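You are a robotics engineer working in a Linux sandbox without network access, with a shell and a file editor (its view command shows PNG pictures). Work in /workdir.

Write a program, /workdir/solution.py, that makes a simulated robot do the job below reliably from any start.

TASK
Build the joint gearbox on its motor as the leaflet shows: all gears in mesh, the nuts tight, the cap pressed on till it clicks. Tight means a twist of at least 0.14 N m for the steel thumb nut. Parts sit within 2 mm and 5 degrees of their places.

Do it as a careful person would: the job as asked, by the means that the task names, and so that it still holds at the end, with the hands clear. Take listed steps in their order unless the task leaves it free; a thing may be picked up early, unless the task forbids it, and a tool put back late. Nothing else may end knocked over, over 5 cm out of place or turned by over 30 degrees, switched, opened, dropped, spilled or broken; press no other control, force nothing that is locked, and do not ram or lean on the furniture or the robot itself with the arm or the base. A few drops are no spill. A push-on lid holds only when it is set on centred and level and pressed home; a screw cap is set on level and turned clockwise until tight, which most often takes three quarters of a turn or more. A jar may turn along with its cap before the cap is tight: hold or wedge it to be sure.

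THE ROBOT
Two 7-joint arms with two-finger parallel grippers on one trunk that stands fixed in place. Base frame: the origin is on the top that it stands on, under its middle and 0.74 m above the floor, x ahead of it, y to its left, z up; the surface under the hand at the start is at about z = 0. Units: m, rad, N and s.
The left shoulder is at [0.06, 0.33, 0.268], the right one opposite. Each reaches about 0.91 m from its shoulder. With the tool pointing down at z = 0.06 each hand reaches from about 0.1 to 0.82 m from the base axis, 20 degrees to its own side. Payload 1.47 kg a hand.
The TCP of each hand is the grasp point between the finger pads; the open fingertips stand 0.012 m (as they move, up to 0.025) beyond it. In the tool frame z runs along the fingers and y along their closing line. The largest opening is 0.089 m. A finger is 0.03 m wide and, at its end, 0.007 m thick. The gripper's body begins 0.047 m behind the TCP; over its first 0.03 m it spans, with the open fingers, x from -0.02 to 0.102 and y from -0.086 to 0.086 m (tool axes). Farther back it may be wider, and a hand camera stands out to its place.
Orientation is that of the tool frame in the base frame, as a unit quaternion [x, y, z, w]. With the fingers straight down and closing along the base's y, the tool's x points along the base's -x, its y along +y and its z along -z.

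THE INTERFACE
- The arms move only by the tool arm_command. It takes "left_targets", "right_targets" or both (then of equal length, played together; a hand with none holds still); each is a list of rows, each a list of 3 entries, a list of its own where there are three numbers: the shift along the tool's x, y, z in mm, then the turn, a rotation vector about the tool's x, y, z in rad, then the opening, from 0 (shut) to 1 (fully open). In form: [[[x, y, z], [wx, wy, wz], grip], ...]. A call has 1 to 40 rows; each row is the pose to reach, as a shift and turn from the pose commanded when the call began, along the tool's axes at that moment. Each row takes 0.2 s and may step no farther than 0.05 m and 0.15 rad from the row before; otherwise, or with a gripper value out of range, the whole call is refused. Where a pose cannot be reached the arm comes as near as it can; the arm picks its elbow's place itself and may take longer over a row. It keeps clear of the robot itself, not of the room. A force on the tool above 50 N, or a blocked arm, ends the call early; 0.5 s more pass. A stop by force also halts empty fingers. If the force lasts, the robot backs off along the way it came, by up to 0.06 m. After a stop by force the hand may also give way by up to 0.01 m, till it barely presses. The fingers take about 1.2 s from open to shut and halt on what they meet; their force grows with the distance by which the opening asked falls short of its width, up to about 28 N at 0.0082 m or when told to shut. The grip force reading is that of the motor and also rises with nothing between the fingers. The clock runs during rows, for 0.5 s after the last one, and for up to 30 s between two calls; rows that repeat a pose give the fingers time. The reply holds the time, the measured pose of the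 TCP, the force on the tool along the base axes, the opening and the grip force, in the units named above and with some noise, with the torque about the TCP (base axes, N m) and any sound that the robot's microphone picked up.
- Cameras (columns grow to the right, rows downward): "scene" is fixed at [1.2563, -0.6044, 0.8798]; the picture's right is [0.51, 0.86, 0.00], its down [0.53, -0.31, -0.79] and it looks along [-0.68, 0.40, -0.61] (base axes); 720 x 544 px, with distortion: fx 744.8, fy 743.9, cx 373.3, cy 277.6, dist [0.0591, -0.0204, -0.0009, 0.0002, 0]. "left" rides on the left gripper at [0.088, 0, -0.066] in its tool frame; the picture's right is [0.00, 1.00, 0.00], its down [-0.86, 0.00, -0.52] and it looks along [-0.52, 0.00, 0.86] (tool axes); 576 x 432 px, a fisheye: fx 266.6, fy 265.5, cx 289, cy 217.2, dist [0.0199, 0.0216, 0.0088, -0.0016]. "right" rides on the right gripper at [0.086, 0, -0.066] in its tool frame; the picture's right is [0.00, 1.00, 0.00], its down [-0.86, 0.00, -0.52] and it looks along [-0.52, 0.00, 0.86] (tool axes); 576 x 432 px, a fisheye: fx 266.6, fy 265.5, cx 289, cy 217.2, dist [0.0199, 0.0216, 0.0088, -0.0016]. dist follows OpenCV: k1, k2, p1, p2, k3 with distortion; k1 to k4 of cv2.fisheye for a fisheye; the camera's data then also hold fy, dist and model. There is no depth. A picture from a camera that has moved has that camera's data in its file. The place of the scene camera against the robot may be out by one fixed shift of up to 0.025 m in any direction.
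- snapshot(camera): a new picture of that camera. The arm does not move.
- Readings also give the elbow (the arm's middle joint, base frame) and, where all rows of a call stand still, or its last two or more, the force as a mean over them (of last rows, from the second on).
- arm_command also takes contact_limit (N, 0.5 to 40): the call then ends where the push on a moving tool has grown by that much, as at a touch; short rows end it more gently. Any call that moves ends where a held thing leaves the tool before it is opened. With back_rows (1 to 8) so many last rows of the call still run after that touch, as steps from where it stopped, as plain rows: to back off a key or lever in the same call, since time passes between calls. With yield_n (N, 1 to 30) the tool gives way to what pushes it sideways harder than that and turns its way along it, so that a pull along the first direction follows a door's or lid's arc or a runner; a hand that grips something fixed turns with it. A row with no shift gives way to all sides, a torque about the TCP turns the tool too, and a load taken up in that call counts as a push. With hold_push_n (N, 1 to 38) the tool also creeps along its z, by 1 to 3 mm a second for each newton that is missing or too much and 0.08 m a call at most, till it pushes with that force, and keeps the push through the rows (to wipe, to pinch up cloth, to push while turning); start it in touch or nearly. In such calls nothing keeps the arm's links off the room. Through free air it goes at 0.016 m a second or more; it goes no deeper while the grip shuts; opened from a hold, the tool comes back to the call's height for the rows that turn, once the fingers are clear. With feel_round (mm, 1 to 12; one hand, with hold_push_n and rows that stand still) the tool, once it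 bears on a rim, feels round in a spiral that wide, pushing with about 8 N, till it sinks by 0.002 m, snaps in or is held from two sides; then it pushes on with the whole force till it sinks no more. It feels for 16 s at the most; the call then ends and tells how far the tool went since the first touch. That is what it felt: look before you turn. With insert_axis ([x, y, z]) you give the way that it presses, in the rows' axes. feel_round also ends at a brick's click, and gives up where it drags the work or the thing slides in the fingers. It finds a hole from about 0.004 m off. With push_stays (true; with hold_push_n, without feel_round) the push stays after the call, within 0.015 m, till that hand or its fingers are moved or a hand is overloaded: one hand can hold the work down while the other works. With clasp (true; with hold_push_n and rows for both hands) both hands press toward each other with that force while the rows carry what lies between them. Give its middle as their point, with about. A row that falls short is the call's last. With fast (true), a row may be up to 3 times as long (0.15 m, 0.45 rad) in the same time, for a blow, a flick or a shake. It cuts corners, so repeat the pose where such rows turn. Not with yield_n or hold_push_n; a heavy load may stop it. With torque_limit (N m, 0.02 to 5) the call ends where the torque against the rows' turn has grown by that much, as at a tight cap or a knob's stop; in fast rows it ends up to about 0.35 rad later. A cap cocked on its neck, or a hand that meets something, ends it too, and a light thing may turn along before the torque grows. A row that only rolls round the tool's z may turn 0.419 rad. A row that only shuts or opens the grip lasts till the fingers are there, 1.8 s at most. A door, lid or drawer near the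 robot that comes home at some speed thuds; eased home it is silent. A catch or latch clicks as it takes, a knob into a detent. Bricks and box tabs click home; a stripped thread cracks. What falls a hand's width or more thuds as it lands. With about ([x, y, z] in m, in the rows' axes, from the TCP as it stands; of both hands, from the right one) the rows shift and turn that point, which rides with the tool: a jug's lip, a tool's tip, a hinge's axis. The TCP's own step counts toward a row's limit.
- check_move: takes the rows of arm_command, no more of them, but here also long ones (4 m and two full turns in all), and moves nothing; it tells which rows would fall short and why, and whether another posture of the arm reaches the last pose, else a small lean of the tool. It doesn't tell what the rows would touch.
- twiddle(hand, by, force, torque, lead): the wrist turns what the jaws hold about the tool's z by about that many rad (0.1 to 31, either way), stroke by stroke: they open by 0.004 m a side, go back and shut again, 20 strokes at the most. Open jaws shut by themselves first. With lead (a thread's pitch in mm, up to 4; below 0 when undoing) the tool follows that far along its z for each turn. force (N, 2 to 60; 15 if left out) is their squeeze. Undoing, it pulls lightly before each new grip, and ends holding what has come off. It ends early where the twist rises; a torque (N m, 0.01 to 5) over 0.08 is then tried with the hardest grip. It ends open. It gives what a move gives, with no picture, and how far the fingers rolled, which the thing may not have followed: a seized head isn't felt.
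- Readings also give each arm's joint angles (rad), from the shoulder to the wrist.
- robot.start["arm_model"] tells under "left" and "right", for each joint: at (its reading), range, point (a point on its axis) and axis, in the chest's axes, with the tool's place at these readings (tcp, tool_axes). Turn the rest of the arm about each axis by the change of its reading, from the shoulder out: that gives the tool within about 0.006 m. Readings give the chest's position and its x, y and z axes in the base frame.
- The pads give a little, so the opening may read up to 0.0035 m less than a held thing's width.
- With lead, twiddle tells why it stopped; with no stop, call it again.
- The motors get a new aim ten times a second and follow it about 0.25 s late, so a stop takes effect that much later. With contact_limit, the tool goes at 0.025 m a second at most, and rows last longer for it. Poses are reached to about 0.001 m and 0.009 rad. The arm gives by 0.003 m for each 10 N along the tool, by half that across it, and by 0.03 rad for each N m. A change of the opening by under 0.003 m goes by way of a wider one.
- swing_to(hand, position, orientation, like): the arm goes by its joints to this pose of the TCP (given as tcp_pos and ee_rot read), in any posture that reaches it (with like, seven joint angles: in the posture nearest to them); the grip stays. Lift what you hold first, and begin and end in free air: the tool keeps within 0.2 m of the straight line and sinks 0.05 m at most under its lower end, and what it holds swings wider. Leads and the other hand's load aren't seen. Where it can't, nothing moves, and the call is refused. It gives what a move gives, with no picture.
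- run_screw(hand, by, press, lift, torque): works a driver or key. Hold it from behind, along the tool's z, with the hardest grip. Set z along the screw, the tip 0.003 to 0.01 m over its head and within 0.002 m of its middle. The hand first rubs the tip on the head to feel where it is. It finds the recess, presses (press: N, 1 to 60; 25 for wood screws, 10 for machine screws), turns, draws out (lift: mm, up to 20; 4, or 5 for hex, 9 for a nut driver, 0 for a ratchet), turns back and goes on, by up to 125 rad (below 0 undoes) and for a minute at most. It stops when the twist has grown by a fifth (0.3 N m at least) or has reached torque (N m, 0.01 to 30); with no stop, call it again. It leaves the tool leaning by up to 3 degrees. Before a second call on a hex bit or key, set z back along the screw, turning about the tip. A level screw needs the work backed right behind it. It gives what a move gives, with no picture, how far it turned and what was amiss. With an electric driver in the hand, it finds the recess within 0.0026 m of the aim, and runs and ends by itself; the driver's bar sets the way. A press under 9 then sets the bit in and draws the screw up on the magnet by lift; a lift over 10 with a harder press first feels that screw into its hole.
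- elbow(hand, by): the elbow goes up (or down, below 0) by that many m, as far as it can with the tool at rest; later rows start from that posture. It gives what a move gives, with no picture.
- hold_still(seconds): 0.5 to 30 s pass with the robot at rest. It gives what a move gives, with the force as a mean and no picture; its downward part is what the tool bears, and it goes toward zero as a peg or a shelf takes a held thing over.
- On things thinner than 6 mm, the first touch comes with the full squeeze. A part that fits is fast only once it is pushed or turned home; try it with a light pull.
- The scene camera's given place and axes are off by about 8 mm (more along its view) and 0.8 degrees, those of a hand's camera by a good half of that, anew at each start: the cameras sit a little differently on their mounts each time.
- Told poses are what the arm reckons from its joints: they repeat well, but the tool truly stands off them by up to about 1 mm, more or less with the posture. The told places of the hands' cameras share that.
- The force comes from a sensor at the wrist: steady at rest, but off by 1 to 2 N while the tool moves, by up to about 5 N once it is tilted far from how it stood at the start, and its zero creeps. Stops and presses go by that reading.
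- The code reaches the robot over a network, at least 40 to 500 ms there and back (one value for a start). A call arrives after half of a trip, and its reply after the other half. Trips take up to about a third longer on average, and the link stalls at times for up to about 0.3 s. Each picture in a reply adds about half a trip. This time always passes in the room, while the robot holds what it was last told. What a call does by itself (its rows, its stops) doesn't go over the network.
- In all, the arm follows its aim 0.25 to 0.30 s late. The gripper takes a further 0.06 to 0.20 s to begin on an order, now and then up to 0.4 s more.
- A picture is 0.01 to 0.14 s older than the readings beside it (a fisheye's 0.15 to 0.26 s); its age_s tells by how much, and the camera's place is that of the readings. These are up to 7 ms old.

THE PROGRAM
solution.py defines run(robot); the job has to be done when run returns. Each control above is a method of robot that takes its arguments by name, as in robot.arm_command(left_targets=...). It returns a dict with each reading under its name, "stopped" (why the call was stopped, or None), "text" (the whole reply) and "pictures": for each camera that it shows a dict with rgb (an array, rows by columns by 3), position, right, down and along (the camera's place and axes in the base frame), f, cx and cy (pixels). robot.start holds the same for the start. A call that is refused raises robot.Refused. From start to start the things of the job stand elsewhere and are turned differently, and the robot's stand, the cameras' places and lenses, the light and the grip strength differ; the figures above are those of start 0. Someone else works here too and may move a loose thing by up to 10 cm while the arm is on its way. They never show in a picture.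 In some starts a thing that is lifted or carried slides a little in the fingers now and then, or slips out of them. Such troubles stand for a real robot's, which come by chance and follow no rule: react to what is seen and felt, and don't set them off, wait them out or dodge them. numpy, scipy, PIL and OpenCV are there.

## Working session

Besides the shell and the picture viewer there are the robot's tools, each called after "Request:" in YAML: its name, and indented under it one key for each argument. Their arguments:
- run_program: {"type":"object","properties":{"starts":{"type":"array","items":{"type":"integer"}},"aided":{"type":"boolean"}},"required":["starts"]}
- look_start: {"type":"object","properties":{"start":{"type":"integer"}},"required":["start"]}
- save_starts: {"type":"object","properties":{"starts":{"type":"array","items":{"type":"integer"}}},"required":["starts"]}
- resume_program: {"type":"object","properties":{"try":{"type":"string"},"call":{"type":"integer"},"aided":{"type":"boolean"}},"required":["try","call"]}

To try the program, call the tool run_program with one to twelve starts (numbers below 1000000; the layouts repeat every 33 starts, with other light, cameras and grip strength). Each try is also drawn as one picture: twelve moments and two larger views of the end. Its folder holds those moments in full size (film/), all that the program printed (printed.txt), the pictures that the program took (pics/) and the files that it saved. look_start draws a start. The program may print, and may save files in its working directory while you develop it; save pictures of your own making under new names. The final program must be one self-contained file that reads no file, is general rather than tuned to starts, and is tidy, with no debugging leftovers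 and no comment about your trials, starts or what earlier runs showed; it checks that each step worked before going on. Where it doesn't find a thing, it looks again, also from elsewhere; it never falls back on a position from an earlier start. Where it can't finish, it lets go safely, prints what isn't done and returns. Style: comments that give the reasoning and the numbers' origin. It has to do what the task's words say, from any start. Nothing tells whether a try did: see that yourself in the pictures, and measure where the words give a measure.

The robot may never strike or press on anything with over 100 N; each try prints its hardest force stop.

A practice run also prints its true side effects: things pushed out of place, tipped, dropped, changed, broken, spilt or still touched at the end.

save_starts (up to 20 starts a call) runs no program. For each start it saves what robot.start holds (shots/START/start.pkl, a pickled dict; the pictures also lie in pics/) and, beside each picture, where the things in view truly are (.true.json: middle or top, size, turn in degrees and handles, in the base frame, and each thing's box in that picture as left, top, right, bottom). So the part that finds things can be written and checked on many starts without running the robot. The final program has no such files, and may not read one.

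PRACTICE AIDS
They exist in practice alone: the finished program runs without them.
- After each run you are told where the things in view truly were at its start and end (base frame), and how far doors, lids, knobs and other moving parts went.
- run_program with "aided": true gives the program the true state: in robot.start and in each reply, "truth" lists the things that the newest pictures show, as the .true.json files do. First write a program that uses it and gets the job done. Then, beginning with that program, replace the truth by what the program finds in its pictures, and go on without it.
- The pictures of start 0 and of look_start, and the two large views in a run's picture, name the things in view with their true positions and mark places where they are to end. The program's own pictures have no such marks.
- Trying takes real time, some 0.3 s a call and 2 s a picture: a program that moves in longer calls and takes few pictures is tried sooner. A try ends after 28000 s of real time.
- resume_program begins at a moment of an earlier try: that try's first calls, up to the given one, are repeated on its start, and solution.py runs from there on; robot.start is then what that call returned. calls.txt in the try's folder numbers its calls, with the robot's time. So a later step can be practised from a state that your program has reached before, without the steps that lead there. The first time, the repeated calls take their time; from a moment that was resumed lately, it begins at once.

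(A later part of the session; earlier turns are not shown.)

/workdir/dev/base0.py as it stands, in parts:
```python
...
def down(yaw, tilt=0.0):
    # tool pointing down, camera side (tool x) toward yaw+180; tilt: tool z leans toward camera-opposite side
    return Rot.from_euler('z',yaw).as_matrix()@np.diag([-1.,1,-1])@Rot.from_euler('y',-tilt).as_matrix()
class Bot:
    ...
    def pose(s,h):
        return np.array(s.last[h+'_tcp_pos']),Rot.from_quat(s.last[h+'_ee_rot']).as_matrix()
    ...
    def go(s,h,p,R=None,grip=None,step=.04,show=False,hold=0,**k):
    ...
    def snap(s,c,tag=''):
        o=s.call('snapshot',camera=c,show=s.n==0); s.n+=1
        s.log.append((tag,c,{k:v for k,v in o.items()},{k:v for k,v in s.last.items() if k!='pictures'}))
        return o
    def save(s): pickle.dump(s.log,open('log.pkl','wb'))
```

View /workdir/pics/a.png

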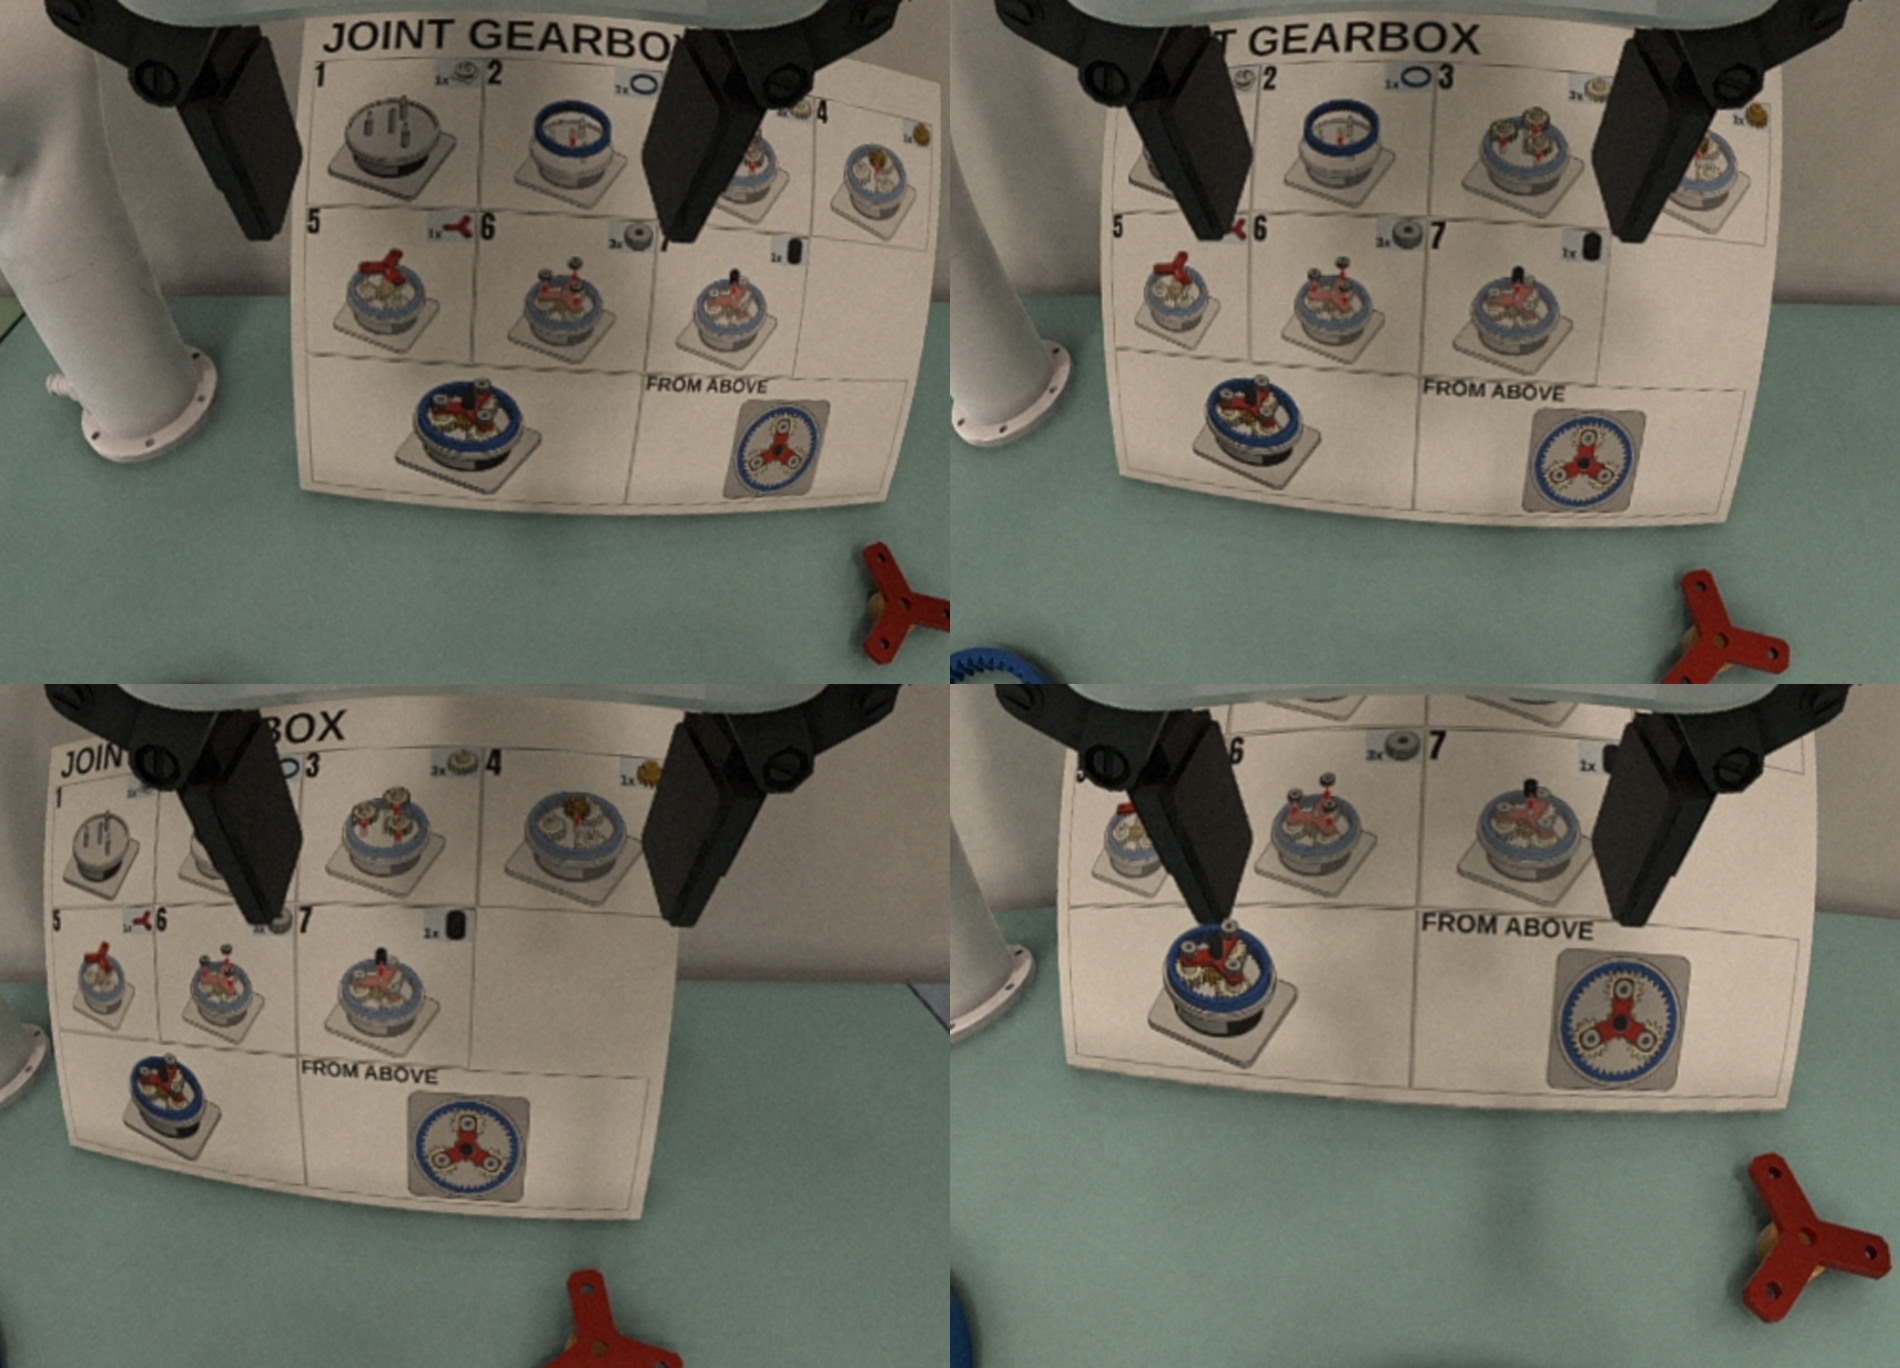

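View /workdir/pics/b.png

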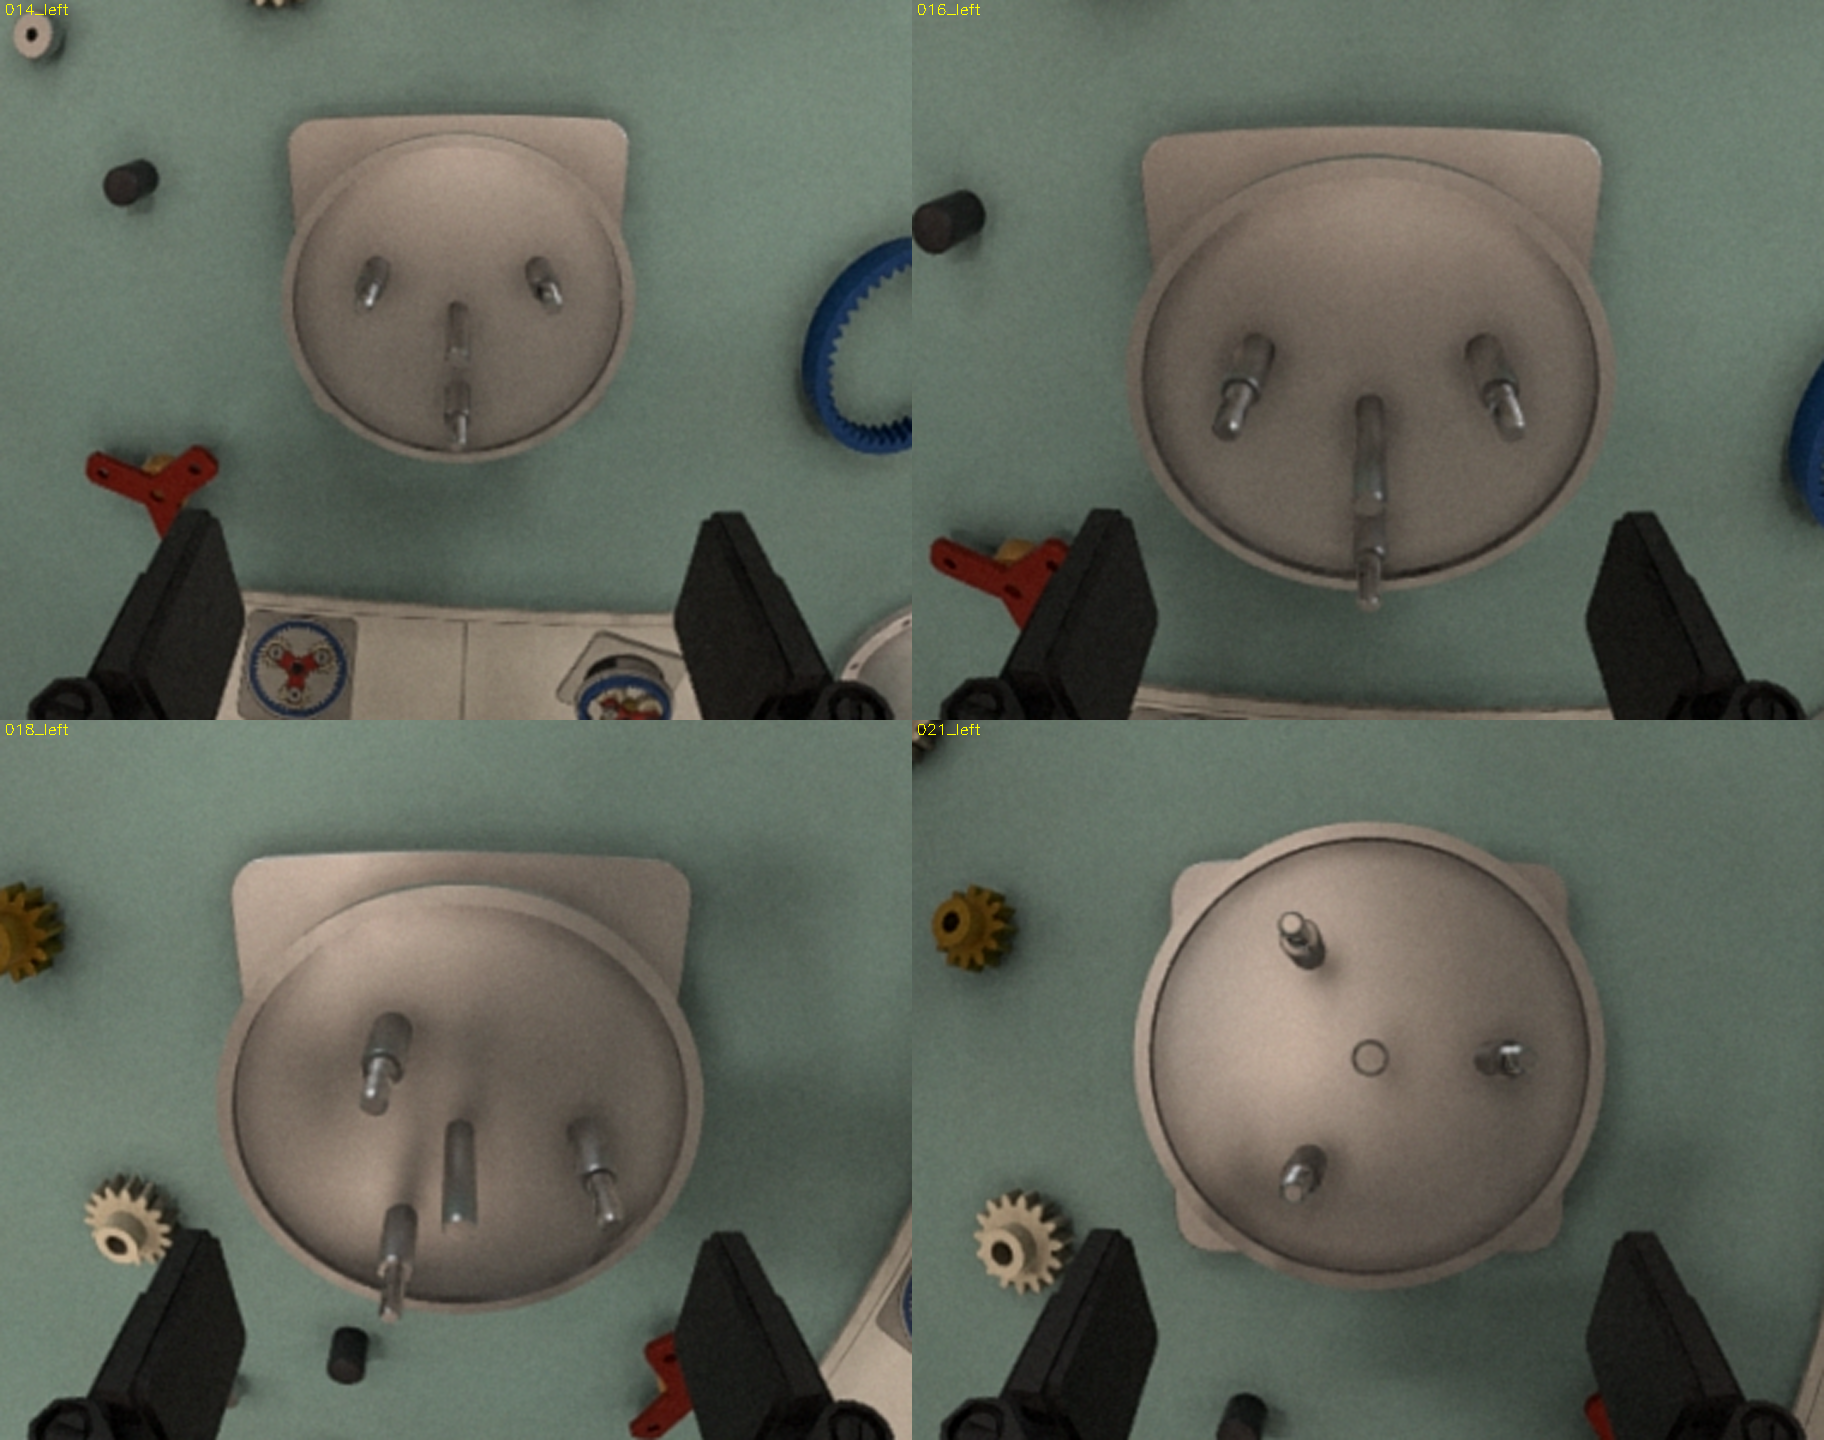

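View /workdir/pics/c.png

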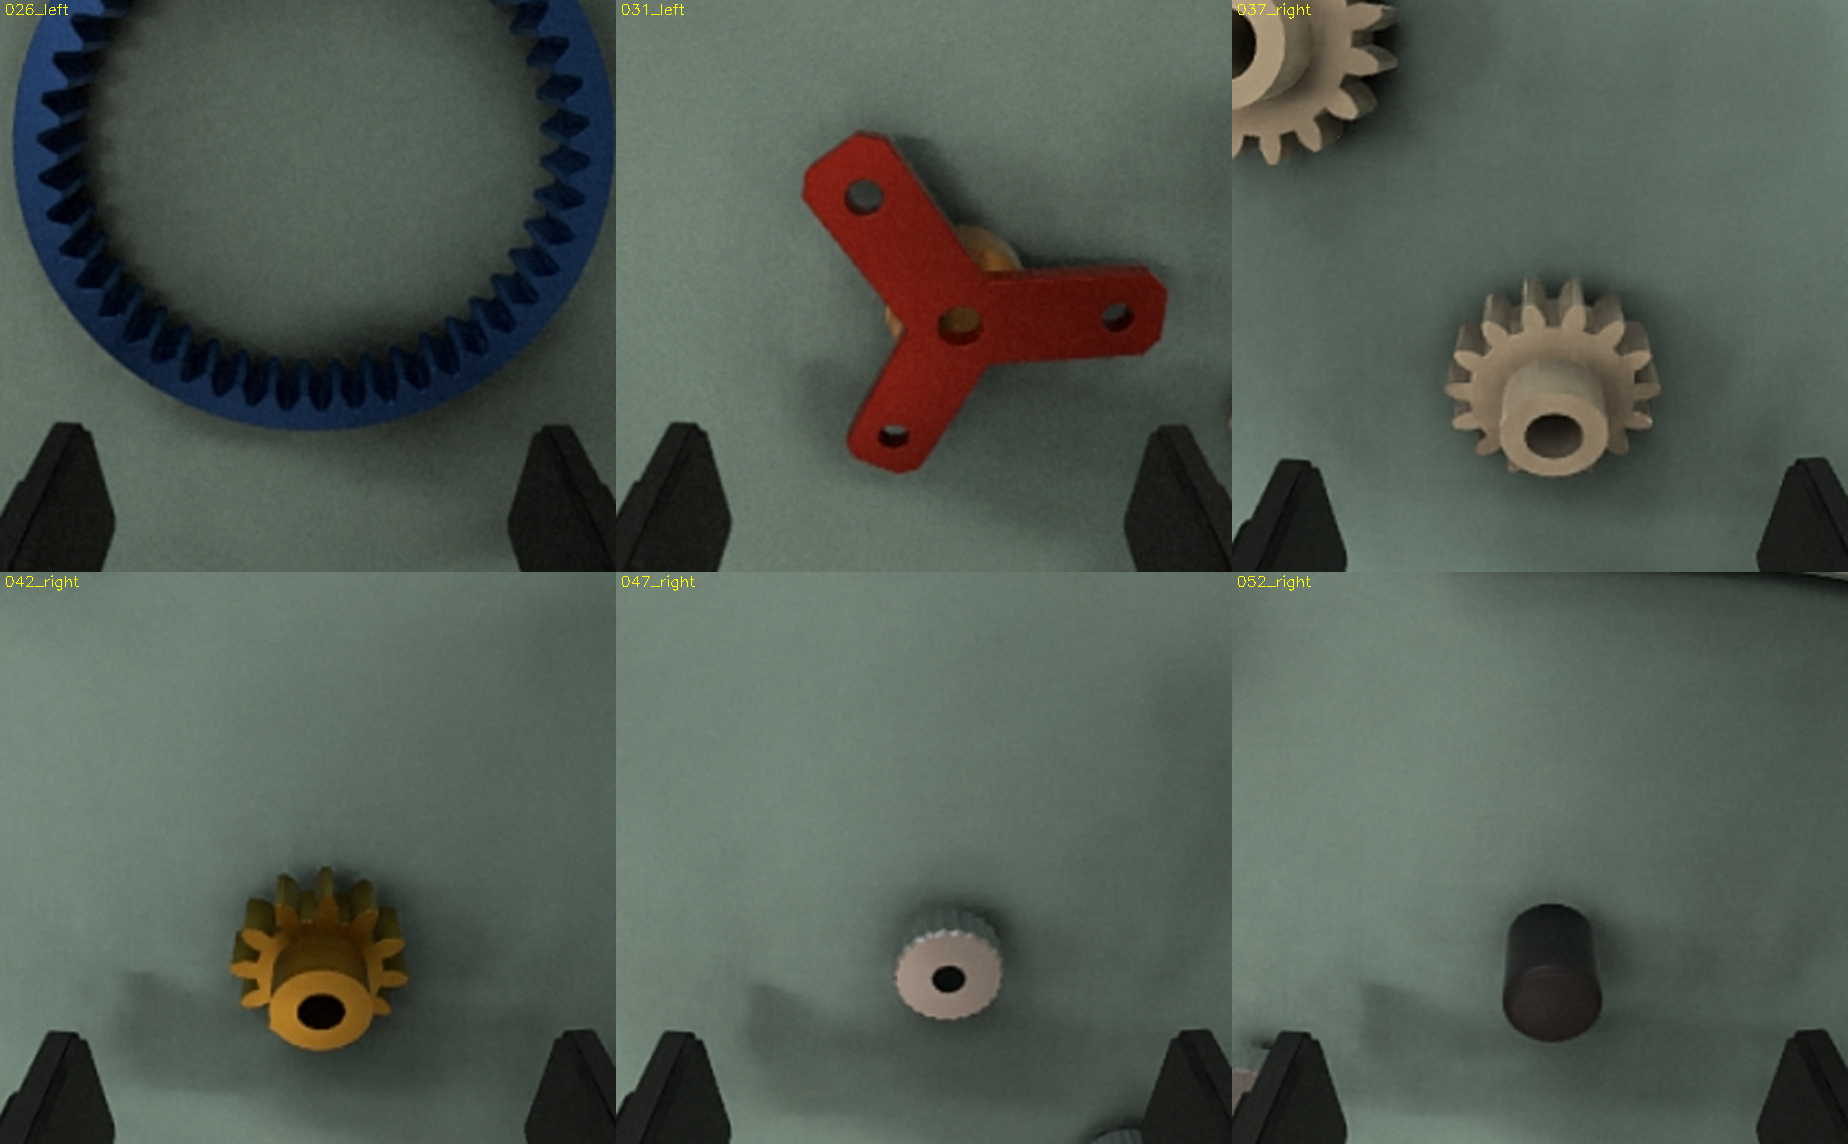

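```bash
cd /workdir; python3 - <<'E'
import pickle,numpy as np
from scipy.spatial.transform import Rotation as Rot
np.set_printoptions(precision=4,suppress=True,linewidth=150)
L=pickle.load(open('runs/005_start0/log.pkl','rb'))
for tag,c,o,last in L:
    p=o['pictures'][c]; R=Rot.from_quat(last[c+'_ee_rot']).as_matrix()
    C=np.c_[p['right'],p['down'],p['along']]
    print(tag,c,last[c+'_joint angles'],last[c+'_elbow'],R.T@(p['position']-last[c+'_tcp_pos']),Rot.from_matrix(R.T@C).as_rotvec(),p['age_s'])
for s in range(0,12):
    d=pickle.load(open(f'shots/{s}/start.pkl','rb'))
    for c in ('left','right'):
        p=d['pictures'][c];R=np.array(d['arm_model'][c]['tool_axes']).T
        C=np.c_[p['right'],p['down'],p['along']]
        print(s,c,R.T@(p['position']-d[c+'_tcp_pos']),Rot.from_matrix(R.T@C).as_rotvec(),p['f'],p['cx'],p['cy'],p['dist'],d[c+'_joint angles'])
E
```

```text
leaf left [0.469, -0.44, 0.166, 2.389, -0.215, 1.398, -0.897] [-0.013, 0.357, 0.5548] [ 0.0879  0.0008 -0.0654] [-0.4254 -0.4281  1.5288] 0.243
leaf left [0.4, -0.152, 0.11, 2.143, -0.3, 1.333, -0.962] [0.064, 0.322, 0.5659] [ 0.0878  0.0008 -0.0657] [-0.4248 -0.4268  1.5301] 0.237
leaf left [0.351, 0.154, 0.07, 1.796, -0.333, 1.354, -1.052] [0.1491, 0.2929, 0.55] [ 0.0881  0.0011 -0.0654] [-0.4244 -0.4287  1.529 ] 0.24
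leaf left [0.394, -0.028, 0.122, 2.276, -0.339, 1.096, -0.871] [0.098, 0.3071, 0.5619] [ 0.0878  0.0007 -0.0658] [-0.4245 -0.4267  1.5291] 0.226
motor left [0.473, 0.054, 0.213, 2.061, -0.016, 1.03, -0.88] [0.1149, 0.289, 0.5578] [ 0.0875  0.0004 -0.0653] [-0.4254 -0.4272  1.5286] 0.243
motor left [0.473, 0.155, 0.213, 2.173, -0.049, 0.815, -0.857] [0.141, 0.276, 0.5499] [ 0.0875  0.0009 -0.0657] [-0.4238 -0.4275  1.5297] 0.23
motor left [0.337, 0.164, 0.354, 2.168, -0.079, 0.819, -2.398] [0.1451, 0.2809, 0.549] [ 0.0881  0.     -0.0654] [-0.4267 -0.4265  1.532 ] 0.233
motor left [0.295, 0.546, 0.298, 1.602, 0.059, 1.351, -2.587] [0.2419, 0.259, 0.4921] [ 0.0882 -0.0002 -0.0654] [-0.4263 -0.4259  1.5304] 0.241
ring left [0.478, -0.093, 0.499, 2.738, 0.094, 0.492, -2.25] [0.0649, 0.299, 0.564] [ 0.0885 -0.0004 -0.0656] [-0.4267 -0.4273  1.529 ] 0.227
carrier left [0.23, 0.621, 0.112, 1.71, -0.087, 0.808, -2.752] [0.266, 0.276, 0.4761] [ 0.089  -0.     -0.0646] [-0.4242 -0.424   1.53  ] 0.223
planet right [1.464, -0.288, -1.011, 2.883, -0.546, 0.482, -2.173] [0.0979, -0.3911, 0.557] [ 0.0867 -0.0004 -0.0657] [-0.4298 -0.4261  1.5292] 0.241
sun right [1.567, 0.265, -0.967, 2.508, 0.45, 0.524, -2.922] [0.1041, -0.2251, 0.543] [ 0.0871 -0.0002 -0.0661] [-0.4279 -0.4253  1.5296] 0.21
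nut right [0.747, 0.794, -0.456, 1.546, 0.407, 0.897, -2.988] [0.253, -0.1819, 0.4402] [ 0.0868 -0.     -0.0666] [-0.4268 -0.4253  1.5302] 0.22
cap right [0.855, 0.782, -0.417, 1.553, 0.379, 0.888, -2.838] [0.234, -0.1629, 0.442] [ 0.0874 -0.0004 -0.0662] [-0.4267 -0.4261  1.5288] 0.235
0 left [ 0.0882 -0.0002 -0.0657] [-0.4261 -0.4266  1.5296] 266.6 289.0 217.2 [ 0.0199  0.0216  0.0088 -0.0016] [0.794, -0.358, -0.175, 2.157, -0.061, 1.337, -2.496]
0 right [ 0.0867 -0.0004 -0.0664] [-0.426  -0.4269  1.5299] 266.6 289.0 217.2 [ 0.0199  0.0216  0.0088 -0.0016] [1.293, -0.749, -0.768, 2.264, -0.496, 1.478, -2.414]
1 left [ 0.0855 -0.0005 -0.0661] [-0.4263 -0.4252  1.5288] 266.6 289.0 217.2 [ 0.0199  0.0216  0.0088 -0.0016] [0.155, 0.459, 0.559, 1.41, -0.243, 1.34, -2.419]
1 right [ 0.0856 -0.0001 -0.0665] [-0.4264 -0.4254  1.5289] 266.6 289.0 217.2 [ 0.0199  0.0216  0.0088 -0.0016] [-1.227, -0.309, 0.766, 2.138, 0.225, 1.237, 2.581]
2 left [ 0.0872 -0.0006 -0.066 ] [-0.4274 -0.4239  1.5295] 266.6 289.0 217.2 [ 0.0199  0.0216  0.0088 -0.0016] [0.422, -0.072, 0.019, 1.997, 0.0, 1.215, -2.698]
2 right [ 0.0867 -0.0005 -0.066 ] [-0.4273 -0.4238  1.5295] 266.6 289.0 217.2 [ 0.0199  0.0216  0.0088 -0.0016] [1.616, -0.806, -0.99, 2.114, -0.648, 1.553, -2.323]
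3 left [ 0.0871  0.0007 -0.0663] [-0.425  -0.4256  1.529 ] 266.6 289.0 217.2 [ 0.0199  0.0216  0.0088 -0.0016] [-0.557, -0.333, 0.14, 2.227, 0.049, 1.246, 2.702]
3 right [ 0.0865  0.0004 -0.0664] [-0.4251 -0.4257  1.5289] 266.6 289.0 217.2 [ 0.0199  0.0216  0.0088 -0.0016] [0.635, 0.23, 0.122, 1.621, -0.03, 1.292, -2.379]
4 left [ 0.0865 -0.001  -0.0658] [-0.4261 -0.4251  1.529 ] 266.6 289.0 217.2 [ 0.0199  0.0216  0.0088 -0.0016] [0.845, -0.272, -0.178, 2.075, -0.049, 1.335, -2.457]
4 right [ 0.0862 -0.0004 -0.0663] [-0.4263 -0.4254  1.5289] 266.6 289.0 217.2 [ 0.0199  0.0216  0.0088 -0.0016] [1.513, -0.838, -0.953, 2.169, -0.651, 1.55, -2.367]
5 left [ 0.087   0.0009 -0.0661] [-0.4242 -0.4256  1.5294] 266.6 289.0 217.2 [ 0.0199  0.0216  0.0088 -0.0016] [-1.513, -0.267, -0.031, 2.087, -0.009, 1.321, 1.599]
5 right [ 0.0867  0.0006 -0.0663] [-0.4243 -0.4257  1.5294] 266.6 289.0 217.2 [ 0.0199  0.0216  0.0088 -0.0016] [0.778, 0.072, 0.079, 1.712, -0.007, 1.358, -2.281]
6 left [ 0.0859  0.0005 -0.0661] [-0.4256 -0.425   1.5301] 266.6 289.0 217.2 [ 0.0199  0.0216  0.0088 -0.0016] [0.792, -0.162, -0.079, 1.918, -0.012, 1.388, -2.426]
6 right [ 0.0862  0.0004 -0.0663] [-0.4254 -0.4246  1.5301] 266.6 289.0 217.2 [ 0.0199  0.0216  0.0088 -0.0016] [1.827, -0.681, -1.545, 1.941, -0.71, 1.302, -2.627]
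7 left [ 0.0858  0.0002 -0.066 ] [-0.4266 -0.4264  1.5283] 266.6 289.0 217.2 [ 0.0199  0.0216  0.0088 -0.0016] [-0.995, -0.501, 0.639, 2.304, 0.305, 1.265, 2.63]
7 right [ 0.0855  0.0003 -0.0663] [-0.426  -0.4265  1.5284] 266.6 289.0 217.2 [ 0.0199  0.0216  0.0088 -0.0016] [0.463, 0.112, 0.216, 1.6, -0.024, 1.433, -2.463]
8 left [ 0.0874 -0.0001 -0.0662] [-0.4266 -0.427   1.5291] 266.6 289.0 217.2 [ 0.0199  0.0216  0.0088 -0.0016] [-0.911, -0.414, 0.258, 2.103, 0.103, 1.442, 2.452]
8 right [ 0.0868 -0.0001 -0.0666] [-0.4262 -0.4269  1.5293] 266.6 289.0 217.2 [ 0.0199  0.0216  0.0088 -0.0016] [0.761, 0.059, 0.086, 1.796, -0.005, 1.286, -2.293]
9 left [ 0.0872  0.0008 -0.0661] [-0.426  -0.425   1.5269] 266.6 289.0 217.2 [ 0.0199  0.0216  0.0088 -0.0016] [0.813, -0.223, -0.129, 1.894, -0.028, 1.47, -2.452]
9 right [ 0.0868  0.0004 -0.0664] [-0.426  -0.425   1.5271] 266.6 289.0 217.2 [ 0.0199  0.0216  0.0088 -0.0016] [1.293, -0.75, -0.773, 2.276, -0.501, 1.468, -2.41]
10 left [ 0.0862  0.001  -0.0655] [-0.4264 -0.4247  1.5284] 266.6 289.0 217.2 [ 0.0199  0.0216  0.0088 -0.0016] [0.738, -0.49, -0.387, 2.286, -0.185, 1.318, -2.702]
10 right [ 0.0865  0.0007 -0.0667] [-0.4268 -0.4241  1.5287] 266.6 289.0 217.2 [ 0.0199  0.0216  0.0088 -0.0016] [0.82, -0.15, -0.318, 2.07, -0.049, 1.215, -2.618]
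11 left [ 0.0857  0.0004 -0.066 ] [-0.4266 -0.4237  1.5289] 266.6 289.0 217.2 [ 0.0199  0.0216  0.0088 -0.0016] [-0.96, -0.349, 0.459, 2.175, 0.159, 1.285, 2.571]
11 right [ 0.086   0.0007 -0.0664] [-0.4265 -0.4239  1.5293] 266.6 289.0 217.2 [ 0.0199  0.0216  0.0088 -0.0016] [0.15, 0.278, 0.674, 1.667, -0.18, 1.26, -2.281]
```

View /workdir/runs/005_start0/film.png

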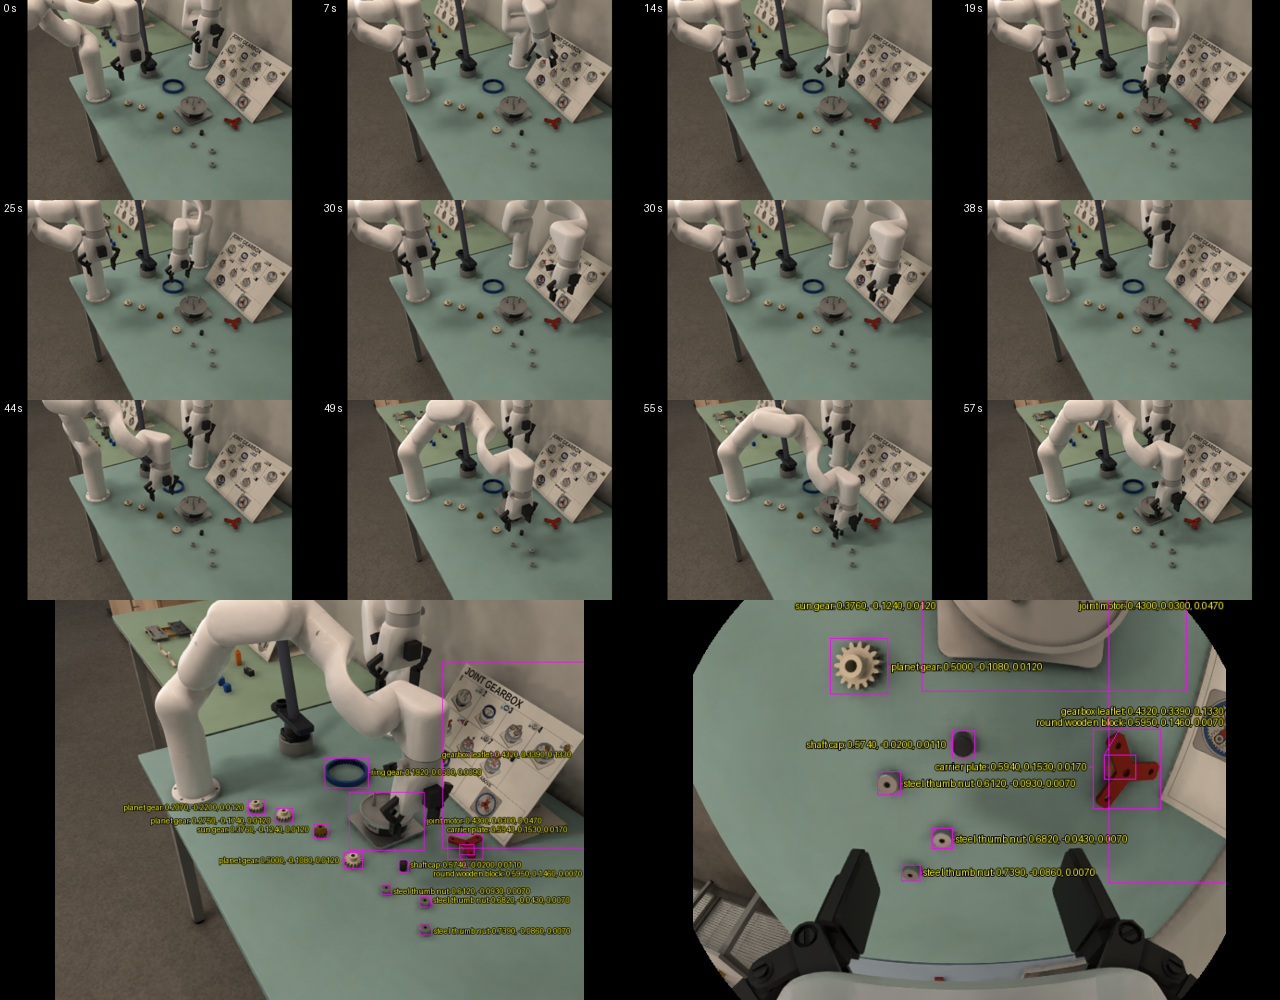

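```bash
cd /workdir; cat dev/base0.py > solution.py; cat >> solution.py <<'E'
def run(robot):
    b=Bot(robot)
    M=np.array([.43,.03])
    def over(h,xy,z,yaw,tag,tilt=0):
        R=down(yaw,tilt); p=np.array([xy[0],xy[1],z])-R@np.array([.087,0,-.066])
        b.go(h,p,R,hold=2); b.snap(h,tag)
    b.go('left',[.25,.25,.35],down(0))
    h='right'
    b.go(h,[.43,.03,.25],down(0))
    for yaw in (0,-.8,-1.6,-2.4,-3.1):
        b.go(h,[.43,.03,.15],down(yaw),hold=2); b.snap(h,'motor_axis')
    over(h,M,.2,-3.1,'motor_top');over(h,M,.2,-1.6,'motor_top'); over(h,M,.2,0,'motor_top'); over(h,M,.3,0,'motor_top')
    b.go(h,[.36,-.03,.2],down(0))
    b.go(h,[.33,-.03,.08],down(0.4,.7),hold=2); b.snap(h,'motor_side')
    b.go(h,[.33,-.03,.2],down(0))
    for tag,p in (('planet',[.275,-.174]),('sun',[.376,-.124]),('nut',[.612,-.093]),('cap',[.574,-.02]),('ring',[.192,.06]),('carrier',[.594,.153])):
        yaw=0 if tag not in('carrier','sun') else -1.57
        b.go(h,[p[0],p[1],.2],down(yaw))
        over(h,p,.2,yaw,tag)
        over(h,p,.125,yaw,tag)
        b.go(h,[p[0],p[1],.06],down(yaw),hold=2); b.snap(h,tag+'_obl')
        b.go(h,[p[0],p[1],.2],down(yaw))
    b.go(h,[.45,-.3,.2],down(0))
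    # side views of small parts
    for tag,p in (('nut',[.612,-.093]),('planet',[.5,-.108])):
        b.go(h,[p[0],p[1]-.07,.15],down(-0.))
        b.go(h,[p[0]-.045,p[1]-.045,.05],down(0.78,.5),hold=2); b.snap(h,tag+'_side')
        b.go(h,[p[0],p[1]-.07,.15],down(0))
    # fingertip lengths
    for g in (1,.6,.4,.25,.1,0):
        b.go(h,[.42,-.3,.035],down(0),grip=g,hold=6)
        if g in(.25,0): b.snap(h,'fingers')
        b.go(h,[.42,-.3,.0],down(0),step=.002,contact_limit=3,show=g==1)
        print('TOUCH',g,b.last[h+'_tcp_pos'],b.last[h+'_force'],b.last[h+'_grip_width'])
    for p in ([.25,-.3],[.65,-.3],[.3,-.05],[.15,-.1]):
        q=b.pose(h)[0]; b.go(h,[q[0],q[1],.15]); b.go(h,[*p,.15],down(0)); b.go(h,[*p,.032],down(0))
        b.go(h,[*p,.0],down(0),step=.002,contact_limit=3)
        print('TOUCH',p,b.last[h+'_tcp_pos'],b.last[h+'_force'])
    b.go(h,[.2,-.1,.2],down(0),grip=1)
    b.go(h,[.2,-.05,.25],down(-1.5))
    b.go(h,[.2,-.0,.25],down(-3.1),hold=2); b.snap(h,'pole')
    b.go(h,[.2,-.0,.12],down(-3.1),hold=2); b.snap(h,'pole')
    b.go(h,[.2,-.0,.25],down(-3.1),hold=2)
    b.save()
E
```

```text
(no output)
```

Request:
run_program:
  starts: [0]
  aided: true

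```text
start 0: the program crashed; ended at 143 s after 99 calls; force stops 0; side effects: none; picture: runs/006_start0/film.png
truly, at the start (base frame, m): ring gear middle [0.192, 0.06, 0.009], turned 19.0 degrees; planet gear middle [0.207, -0.22, 0.012], turned -96.0 degrees; planet gear middle [0.275, -0.174, 0.012], turned 0.0 degrees; planet gear middle [0.5, -0.108, 0.012], turned -27.0 degrees; sun gear middle [0.376, -0.124, 0.012], turned -125.0 degrees; carrier plate middle [0.594, 0.153, 0.017], turned 5.0 degrees; steel thumb nut middle [0.739, -0.086, 0.007], turned 159.0 degrees; steel thumb nut middle [0.682, -0.043, 0.007], turned -137.0 degrees; steel thumb nut middle [0.612, -0.093, 0.007], turned 81.0 degrees; shaft cap middle [0.574, -0.02, 0.011], turned -105.0 degrees; joint motor middle [0.43, 0.03, 0.047], turned 0.0 degrees; gearbox leaflet middle [0.432, 0.339, 0.133], turned -5.0 degrees; round wooden block middle [0.595, 0.146, 0.007], turned -97.0 degrees
truly, at the end (base frame, m): ring gear middle [0.192, 0.06, 0.009], turned 19.0 degrees; planet gear middle [0.207, -0.22, 0.012], turned -96.0 degrees; planet gear middle [0.275, -0.174, 0.012], turned 0.0 degrees; planet gear middle [0.5, -0.108, 0.012], turned -27.0 degrees; sun gear middle [0.376, -0.124, 0.012], turned -125.0 degrees; carrier plate middle [0.594, 0.153, 0.017], turned 5.0 degrees; steel thumb nut middle [0.739, -0.086, 0.007], turned 159.0 degrees; steel thumb nut middle [0.682, -0.043, 0.007], turned -137.0 degrees; steel thumb nut middle [0.612, -0.093, 0.007], turned 81.0 degrees; shaft cap middle [0.574, -0.02, 0.011], turned -105.0 degrees; gearbox leaflet middle [0.432, 0.339, 0.133], turned -5.0 degrees; joint motor middle [0.43, 0.03, 0.047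], turned 0.0 degrees; round wooden block middle [0.595, 0.146, 0.007], turned -97.0 degrees
 0.0, 0.4] 0.0359
go right [ 0.42  -0.3    0.035] err [-0.2 -0.2 -0.3] [0.002 0.008 0.   ] None t 127.0 F [-0.2, 0.1, 0.0] w 0.0219
go right [ 0.42 -0.3   0.  ] err [ 0.1 -1.  25.4] [ 0.002  0.006 -0.002] stopped in row 7 (right hand): the force on the tool changed by as much as was asked; the commanded pose now lies on the row's line, as far along as the tool got t 129.3 F [0.0, 0.0, 0.3] w 0.0219
TOUCH 0.25 [0.4201, -0.301, 0.0254] [0.0, 0.0, 0.3] 0.0219
go right [ 0.42  -0.3    0.035] err [-0.6  0.4  0.1] [-0.002 -0.002  0.   ] None t 131.4 F [-0.1, -0.1, -0.1] w 0.0081
go right [ 0.42 -0.3   0.  ] err [ 0.2  0.  25.2] [-0.002 -0.002  0.   ] stopped in row 7 (right hand): the force on the tool changed by as much as was asked; the commanded pose now lies on the row's line, as far along as the tool got t 133.5 F [-0.1, 0.2, 0.6] w 0.0081
TOUCH 0.1 [0.4202, -0.3, 0.0252] [-0.1, 0.2, 0.6] 0.0081
go right [ 0.42  -0.3    0.035] err [-0.6  0.6 -0.1] [-0.002 -0.002 -0.002] None t 135.6 F [-0.2, -0.2, -0.2] w 0.0
go right [ 0.42 -0.3   0.  ] err [ 0.2  0.7 24.6] [-0.002 -0.002  0.   ] stopped in row 7 (right hand): the force on the tool changed by as much as was asked; the commanded pose now lies on the row's line, as far along as the tool got t 138.1 F [0.1, 0.0, 0.3] w 0.0
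TOUCH 0 [0.4202, -0.2993, 0.0246] [0.1, 0.0, 0.3] 0.0
go right [ 0.4202 -0.2993  0.15  ] err [ 0.1 -1.6  0.3] [0.006 0.004 0.006] None t 139.6 F [-0.5, -0.2, 0.5] w 0.0
go right [ 0.25 -0.3   0.15] err [ 0.3  0.4 -1.6] [-0.004 -0.004 -0.002] None t 141.3 F [-0.2, 0.3, -0.2] w 0.0
go right [ 0.25  -0.3    0.032] err [-1.3  0.5 49.3] [ 0.004  0.004 -0.004] None t 143.0 F [-0.4, -0.2, -0.1] w 0.0
Traceback (most recent call last):
  File "solution.py", line 70, in run
    b.go(h,[*p,.0],down(0),step=.002,contact_limit=3)
    ~~~~^^^^^^^^^^^^^^^^^^^^^^^^^^^^^^^^^^^^^^^^^^^^^
  File "solution.py", line 25, in go
    o=s.call('arm_command',show=show,**{h+'_targets':rows},**k)
  File "solution.py", line 13, in call
    o=getattr(s.r,name)(**k)
Refused: the rows must be a list of 1 to 40 entries
```

```bash
cd /workdir; grep -A22 '>> arm_command' runs/006_start0/printed.txt | head -30; grep TOUCH runs/006_start0/printed.txt; grep -E "^go" runs/006_start0/printed.txt | awk '{print}' | cut -c1-130 | grep -E "err \[[^]]*[0-9][0-9]\.|err \[[^]]*[2-9]\." | head -20
sed -i 's/for p in (\[.25,-.3\],\[.65,-.3\]/for p in ([.32,-.3],[.65,-.3]/; s/^    # fingertip lengths/    b.save()/; s/for g in (1,.6,.4,.25,.1,0):/for g in (.25,0):/' solution.py
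```

```text
>> arm_command {'contact_limit': 3} 
 t: 116.2
left_tcp_pos: [0.3602, 0.1332, 0.3128]
left_ee_rot: [0.002, 1.0, 0.001, 0.0]
left_force: [0.4, -0.1, 0.3]
left_torque: [0.01, 0.05, 0.0]
left_grip_width: 0.0888
left_finger_force: 0.1
left_joint angles: [0.672, -0.41, -0.075, 2.196, -0.031, 1.354, -2.536]
left_elbow: [0.0091, 0.376, 0.5581]
right_tcp_pos: [0.4202, -0.3006, 0.0125]
right_ee_rot: [0.002, 1.0, 0.0, -0.001]
right_force: [-0.3, -0.3, 0.5]
right_torque: [0.04, -0.03, 0.01]
right_grip_width: 0.0888
right_finger_force: 0.3
right_joint angles: [-1.107, 0.333, 1.08, 2.602, -0.682, 0.475, -2.56]
right_elbow: [0.1549, -0.4161, 0.537]
right joints allow a turn about the tool's z of: [6.109, -0.873]
chest position: [0.0001, -0.0, 0.2679]
chest axes: [[1.0, 0.0, 0.0], [0.0, 1.0, 0.0], [0.0, 0.0, 1.0]]
hardest press of base, trunk or arm so far: 49 N
stops so far: 1
TOUCH 1 [0.4202, -0.3006, 0.0125] [-0.3, -0.3, 0.5] 0.0888
TOUCH 0.6 [0.4202, -0.3, 0.0228] [-0.5, -0.4, 0.7] 0.0529
TOUCH 0.4 [0.42, -0.2992, 0.0249] [-0.2, 0.0, 0.4] 0.0359
TOUCH 0.25 [0.4201, -0.301, 0.0254] [0.0, 0.0, 0.3] 0.0219
TOUCH 0.1 [0.4202, -0.3, 0.0252] [-0.1, 0.2, 0.6] 0.0081
TOUCH 0 [0.4202, -0.2993, 0.0246] [0.1, 0.0, 0.3] 0.0
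go left [0.25 0.25 0.35] err [ 110.3 -116.8  -37.2] [ 0.002  0.    -0.004] stopped in row 2 (left hand): the arm was blocked (fore
go right [0.3431 0.0264 0.134 ] err [67.92  2.92 13.  ] [ 0.0001 -0.004  -0.0016] None t 20.4 F [-0.2, 0.3, 0.1] w 0.0888
go right [0.192 0.06  0.2  ] err [203.7 -43.1  -0.4] [0. 0. 0.] None t 76.6 F [-0.3, 0.4, 0.0] w 0.0888
go right [0.279 0.06  0.134] err [117.  -42.6  65.6] [0.    0.002 0.002] None t 77.5 F [-0.2, -0.1, 0.0] w 0.0888
go right [0.279 0.06  0.059] err [116.2 -41.7 139.6] [0.    0.002 0.002] None t 78.7 F [-0.2, 0.1, 0.0] w 0.0888
go right [0.192 0.06  0.06 ] err [203.3 -41.8 138.6] [0.    0.002 0.002] None t 79.9 F [-0.1, -0.1, -0.1] w 0.0888
go right [0.192 0.06  0.2  ] err [203.3 -41.8  -1.4] [0.    0.002 0.002] None t 81.1 F [-0.1, 0.1, -0.1] w 0.0888
go right [0.594 0.153 0.2  ] err [-16.2 -12.    0.1] [ 0.     -0.0028  0.1224] None t 84.3 F [-0.1, -0.1, -0.1] w 0.0888
go right [0.594 0.153 0.2  ] err [ -0.9  -0.7 -81.2] [ 0.0028 -0.0057 -0.0022] None t 91.3 F [-0.2, 0.0, 0.2] w 0.0888
go right [ 0.42 -0.3   0.  ] err [ 0.2 -0.6 12.5] [ 0.     0.002 -0.004] stopped in row 13 (right hand): the force on the tool cha
go right [ 0.42 -0.3   0.  ] err [ 0.2  0.  22.8] [0.    0.002 0.004] stopped in row 8 (right hand): the force on the tool changed
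go right [ 0.42 -0.3   0.  ] err [ 0.   0.8 24.9] [ 0.    -0.008 -0.002] stopped in row 7 (right hand): the force on the tool chan
go right [ 0.42 -0.3   0.  ] err [ 0.1 -1.  25.4] [ 0.002  0.006 -0.002] stopped in row 7 (right hand): the force on the tool chan
go right [ 0.42 -0.3   0.  ] err [ 0.2  0.  25.2] [-0.002 -0.002  0.   ] stopped in row 7 (right hand): the force on the tool chan
go right [ 0.42 -0.3   0.  ] err [ 0.2  0.7 24.6] [-0.002 -0.002  0.   ] stopped in row 7 (right hand): the force on the tool chan
go right [ 0.25  -0.3    0.032] err [-1.3  0.5 49.3] [ 0.004  0.004 -0.004] None t 143.0 F [-0.4, -0.2, -0.1] w 0.0
```

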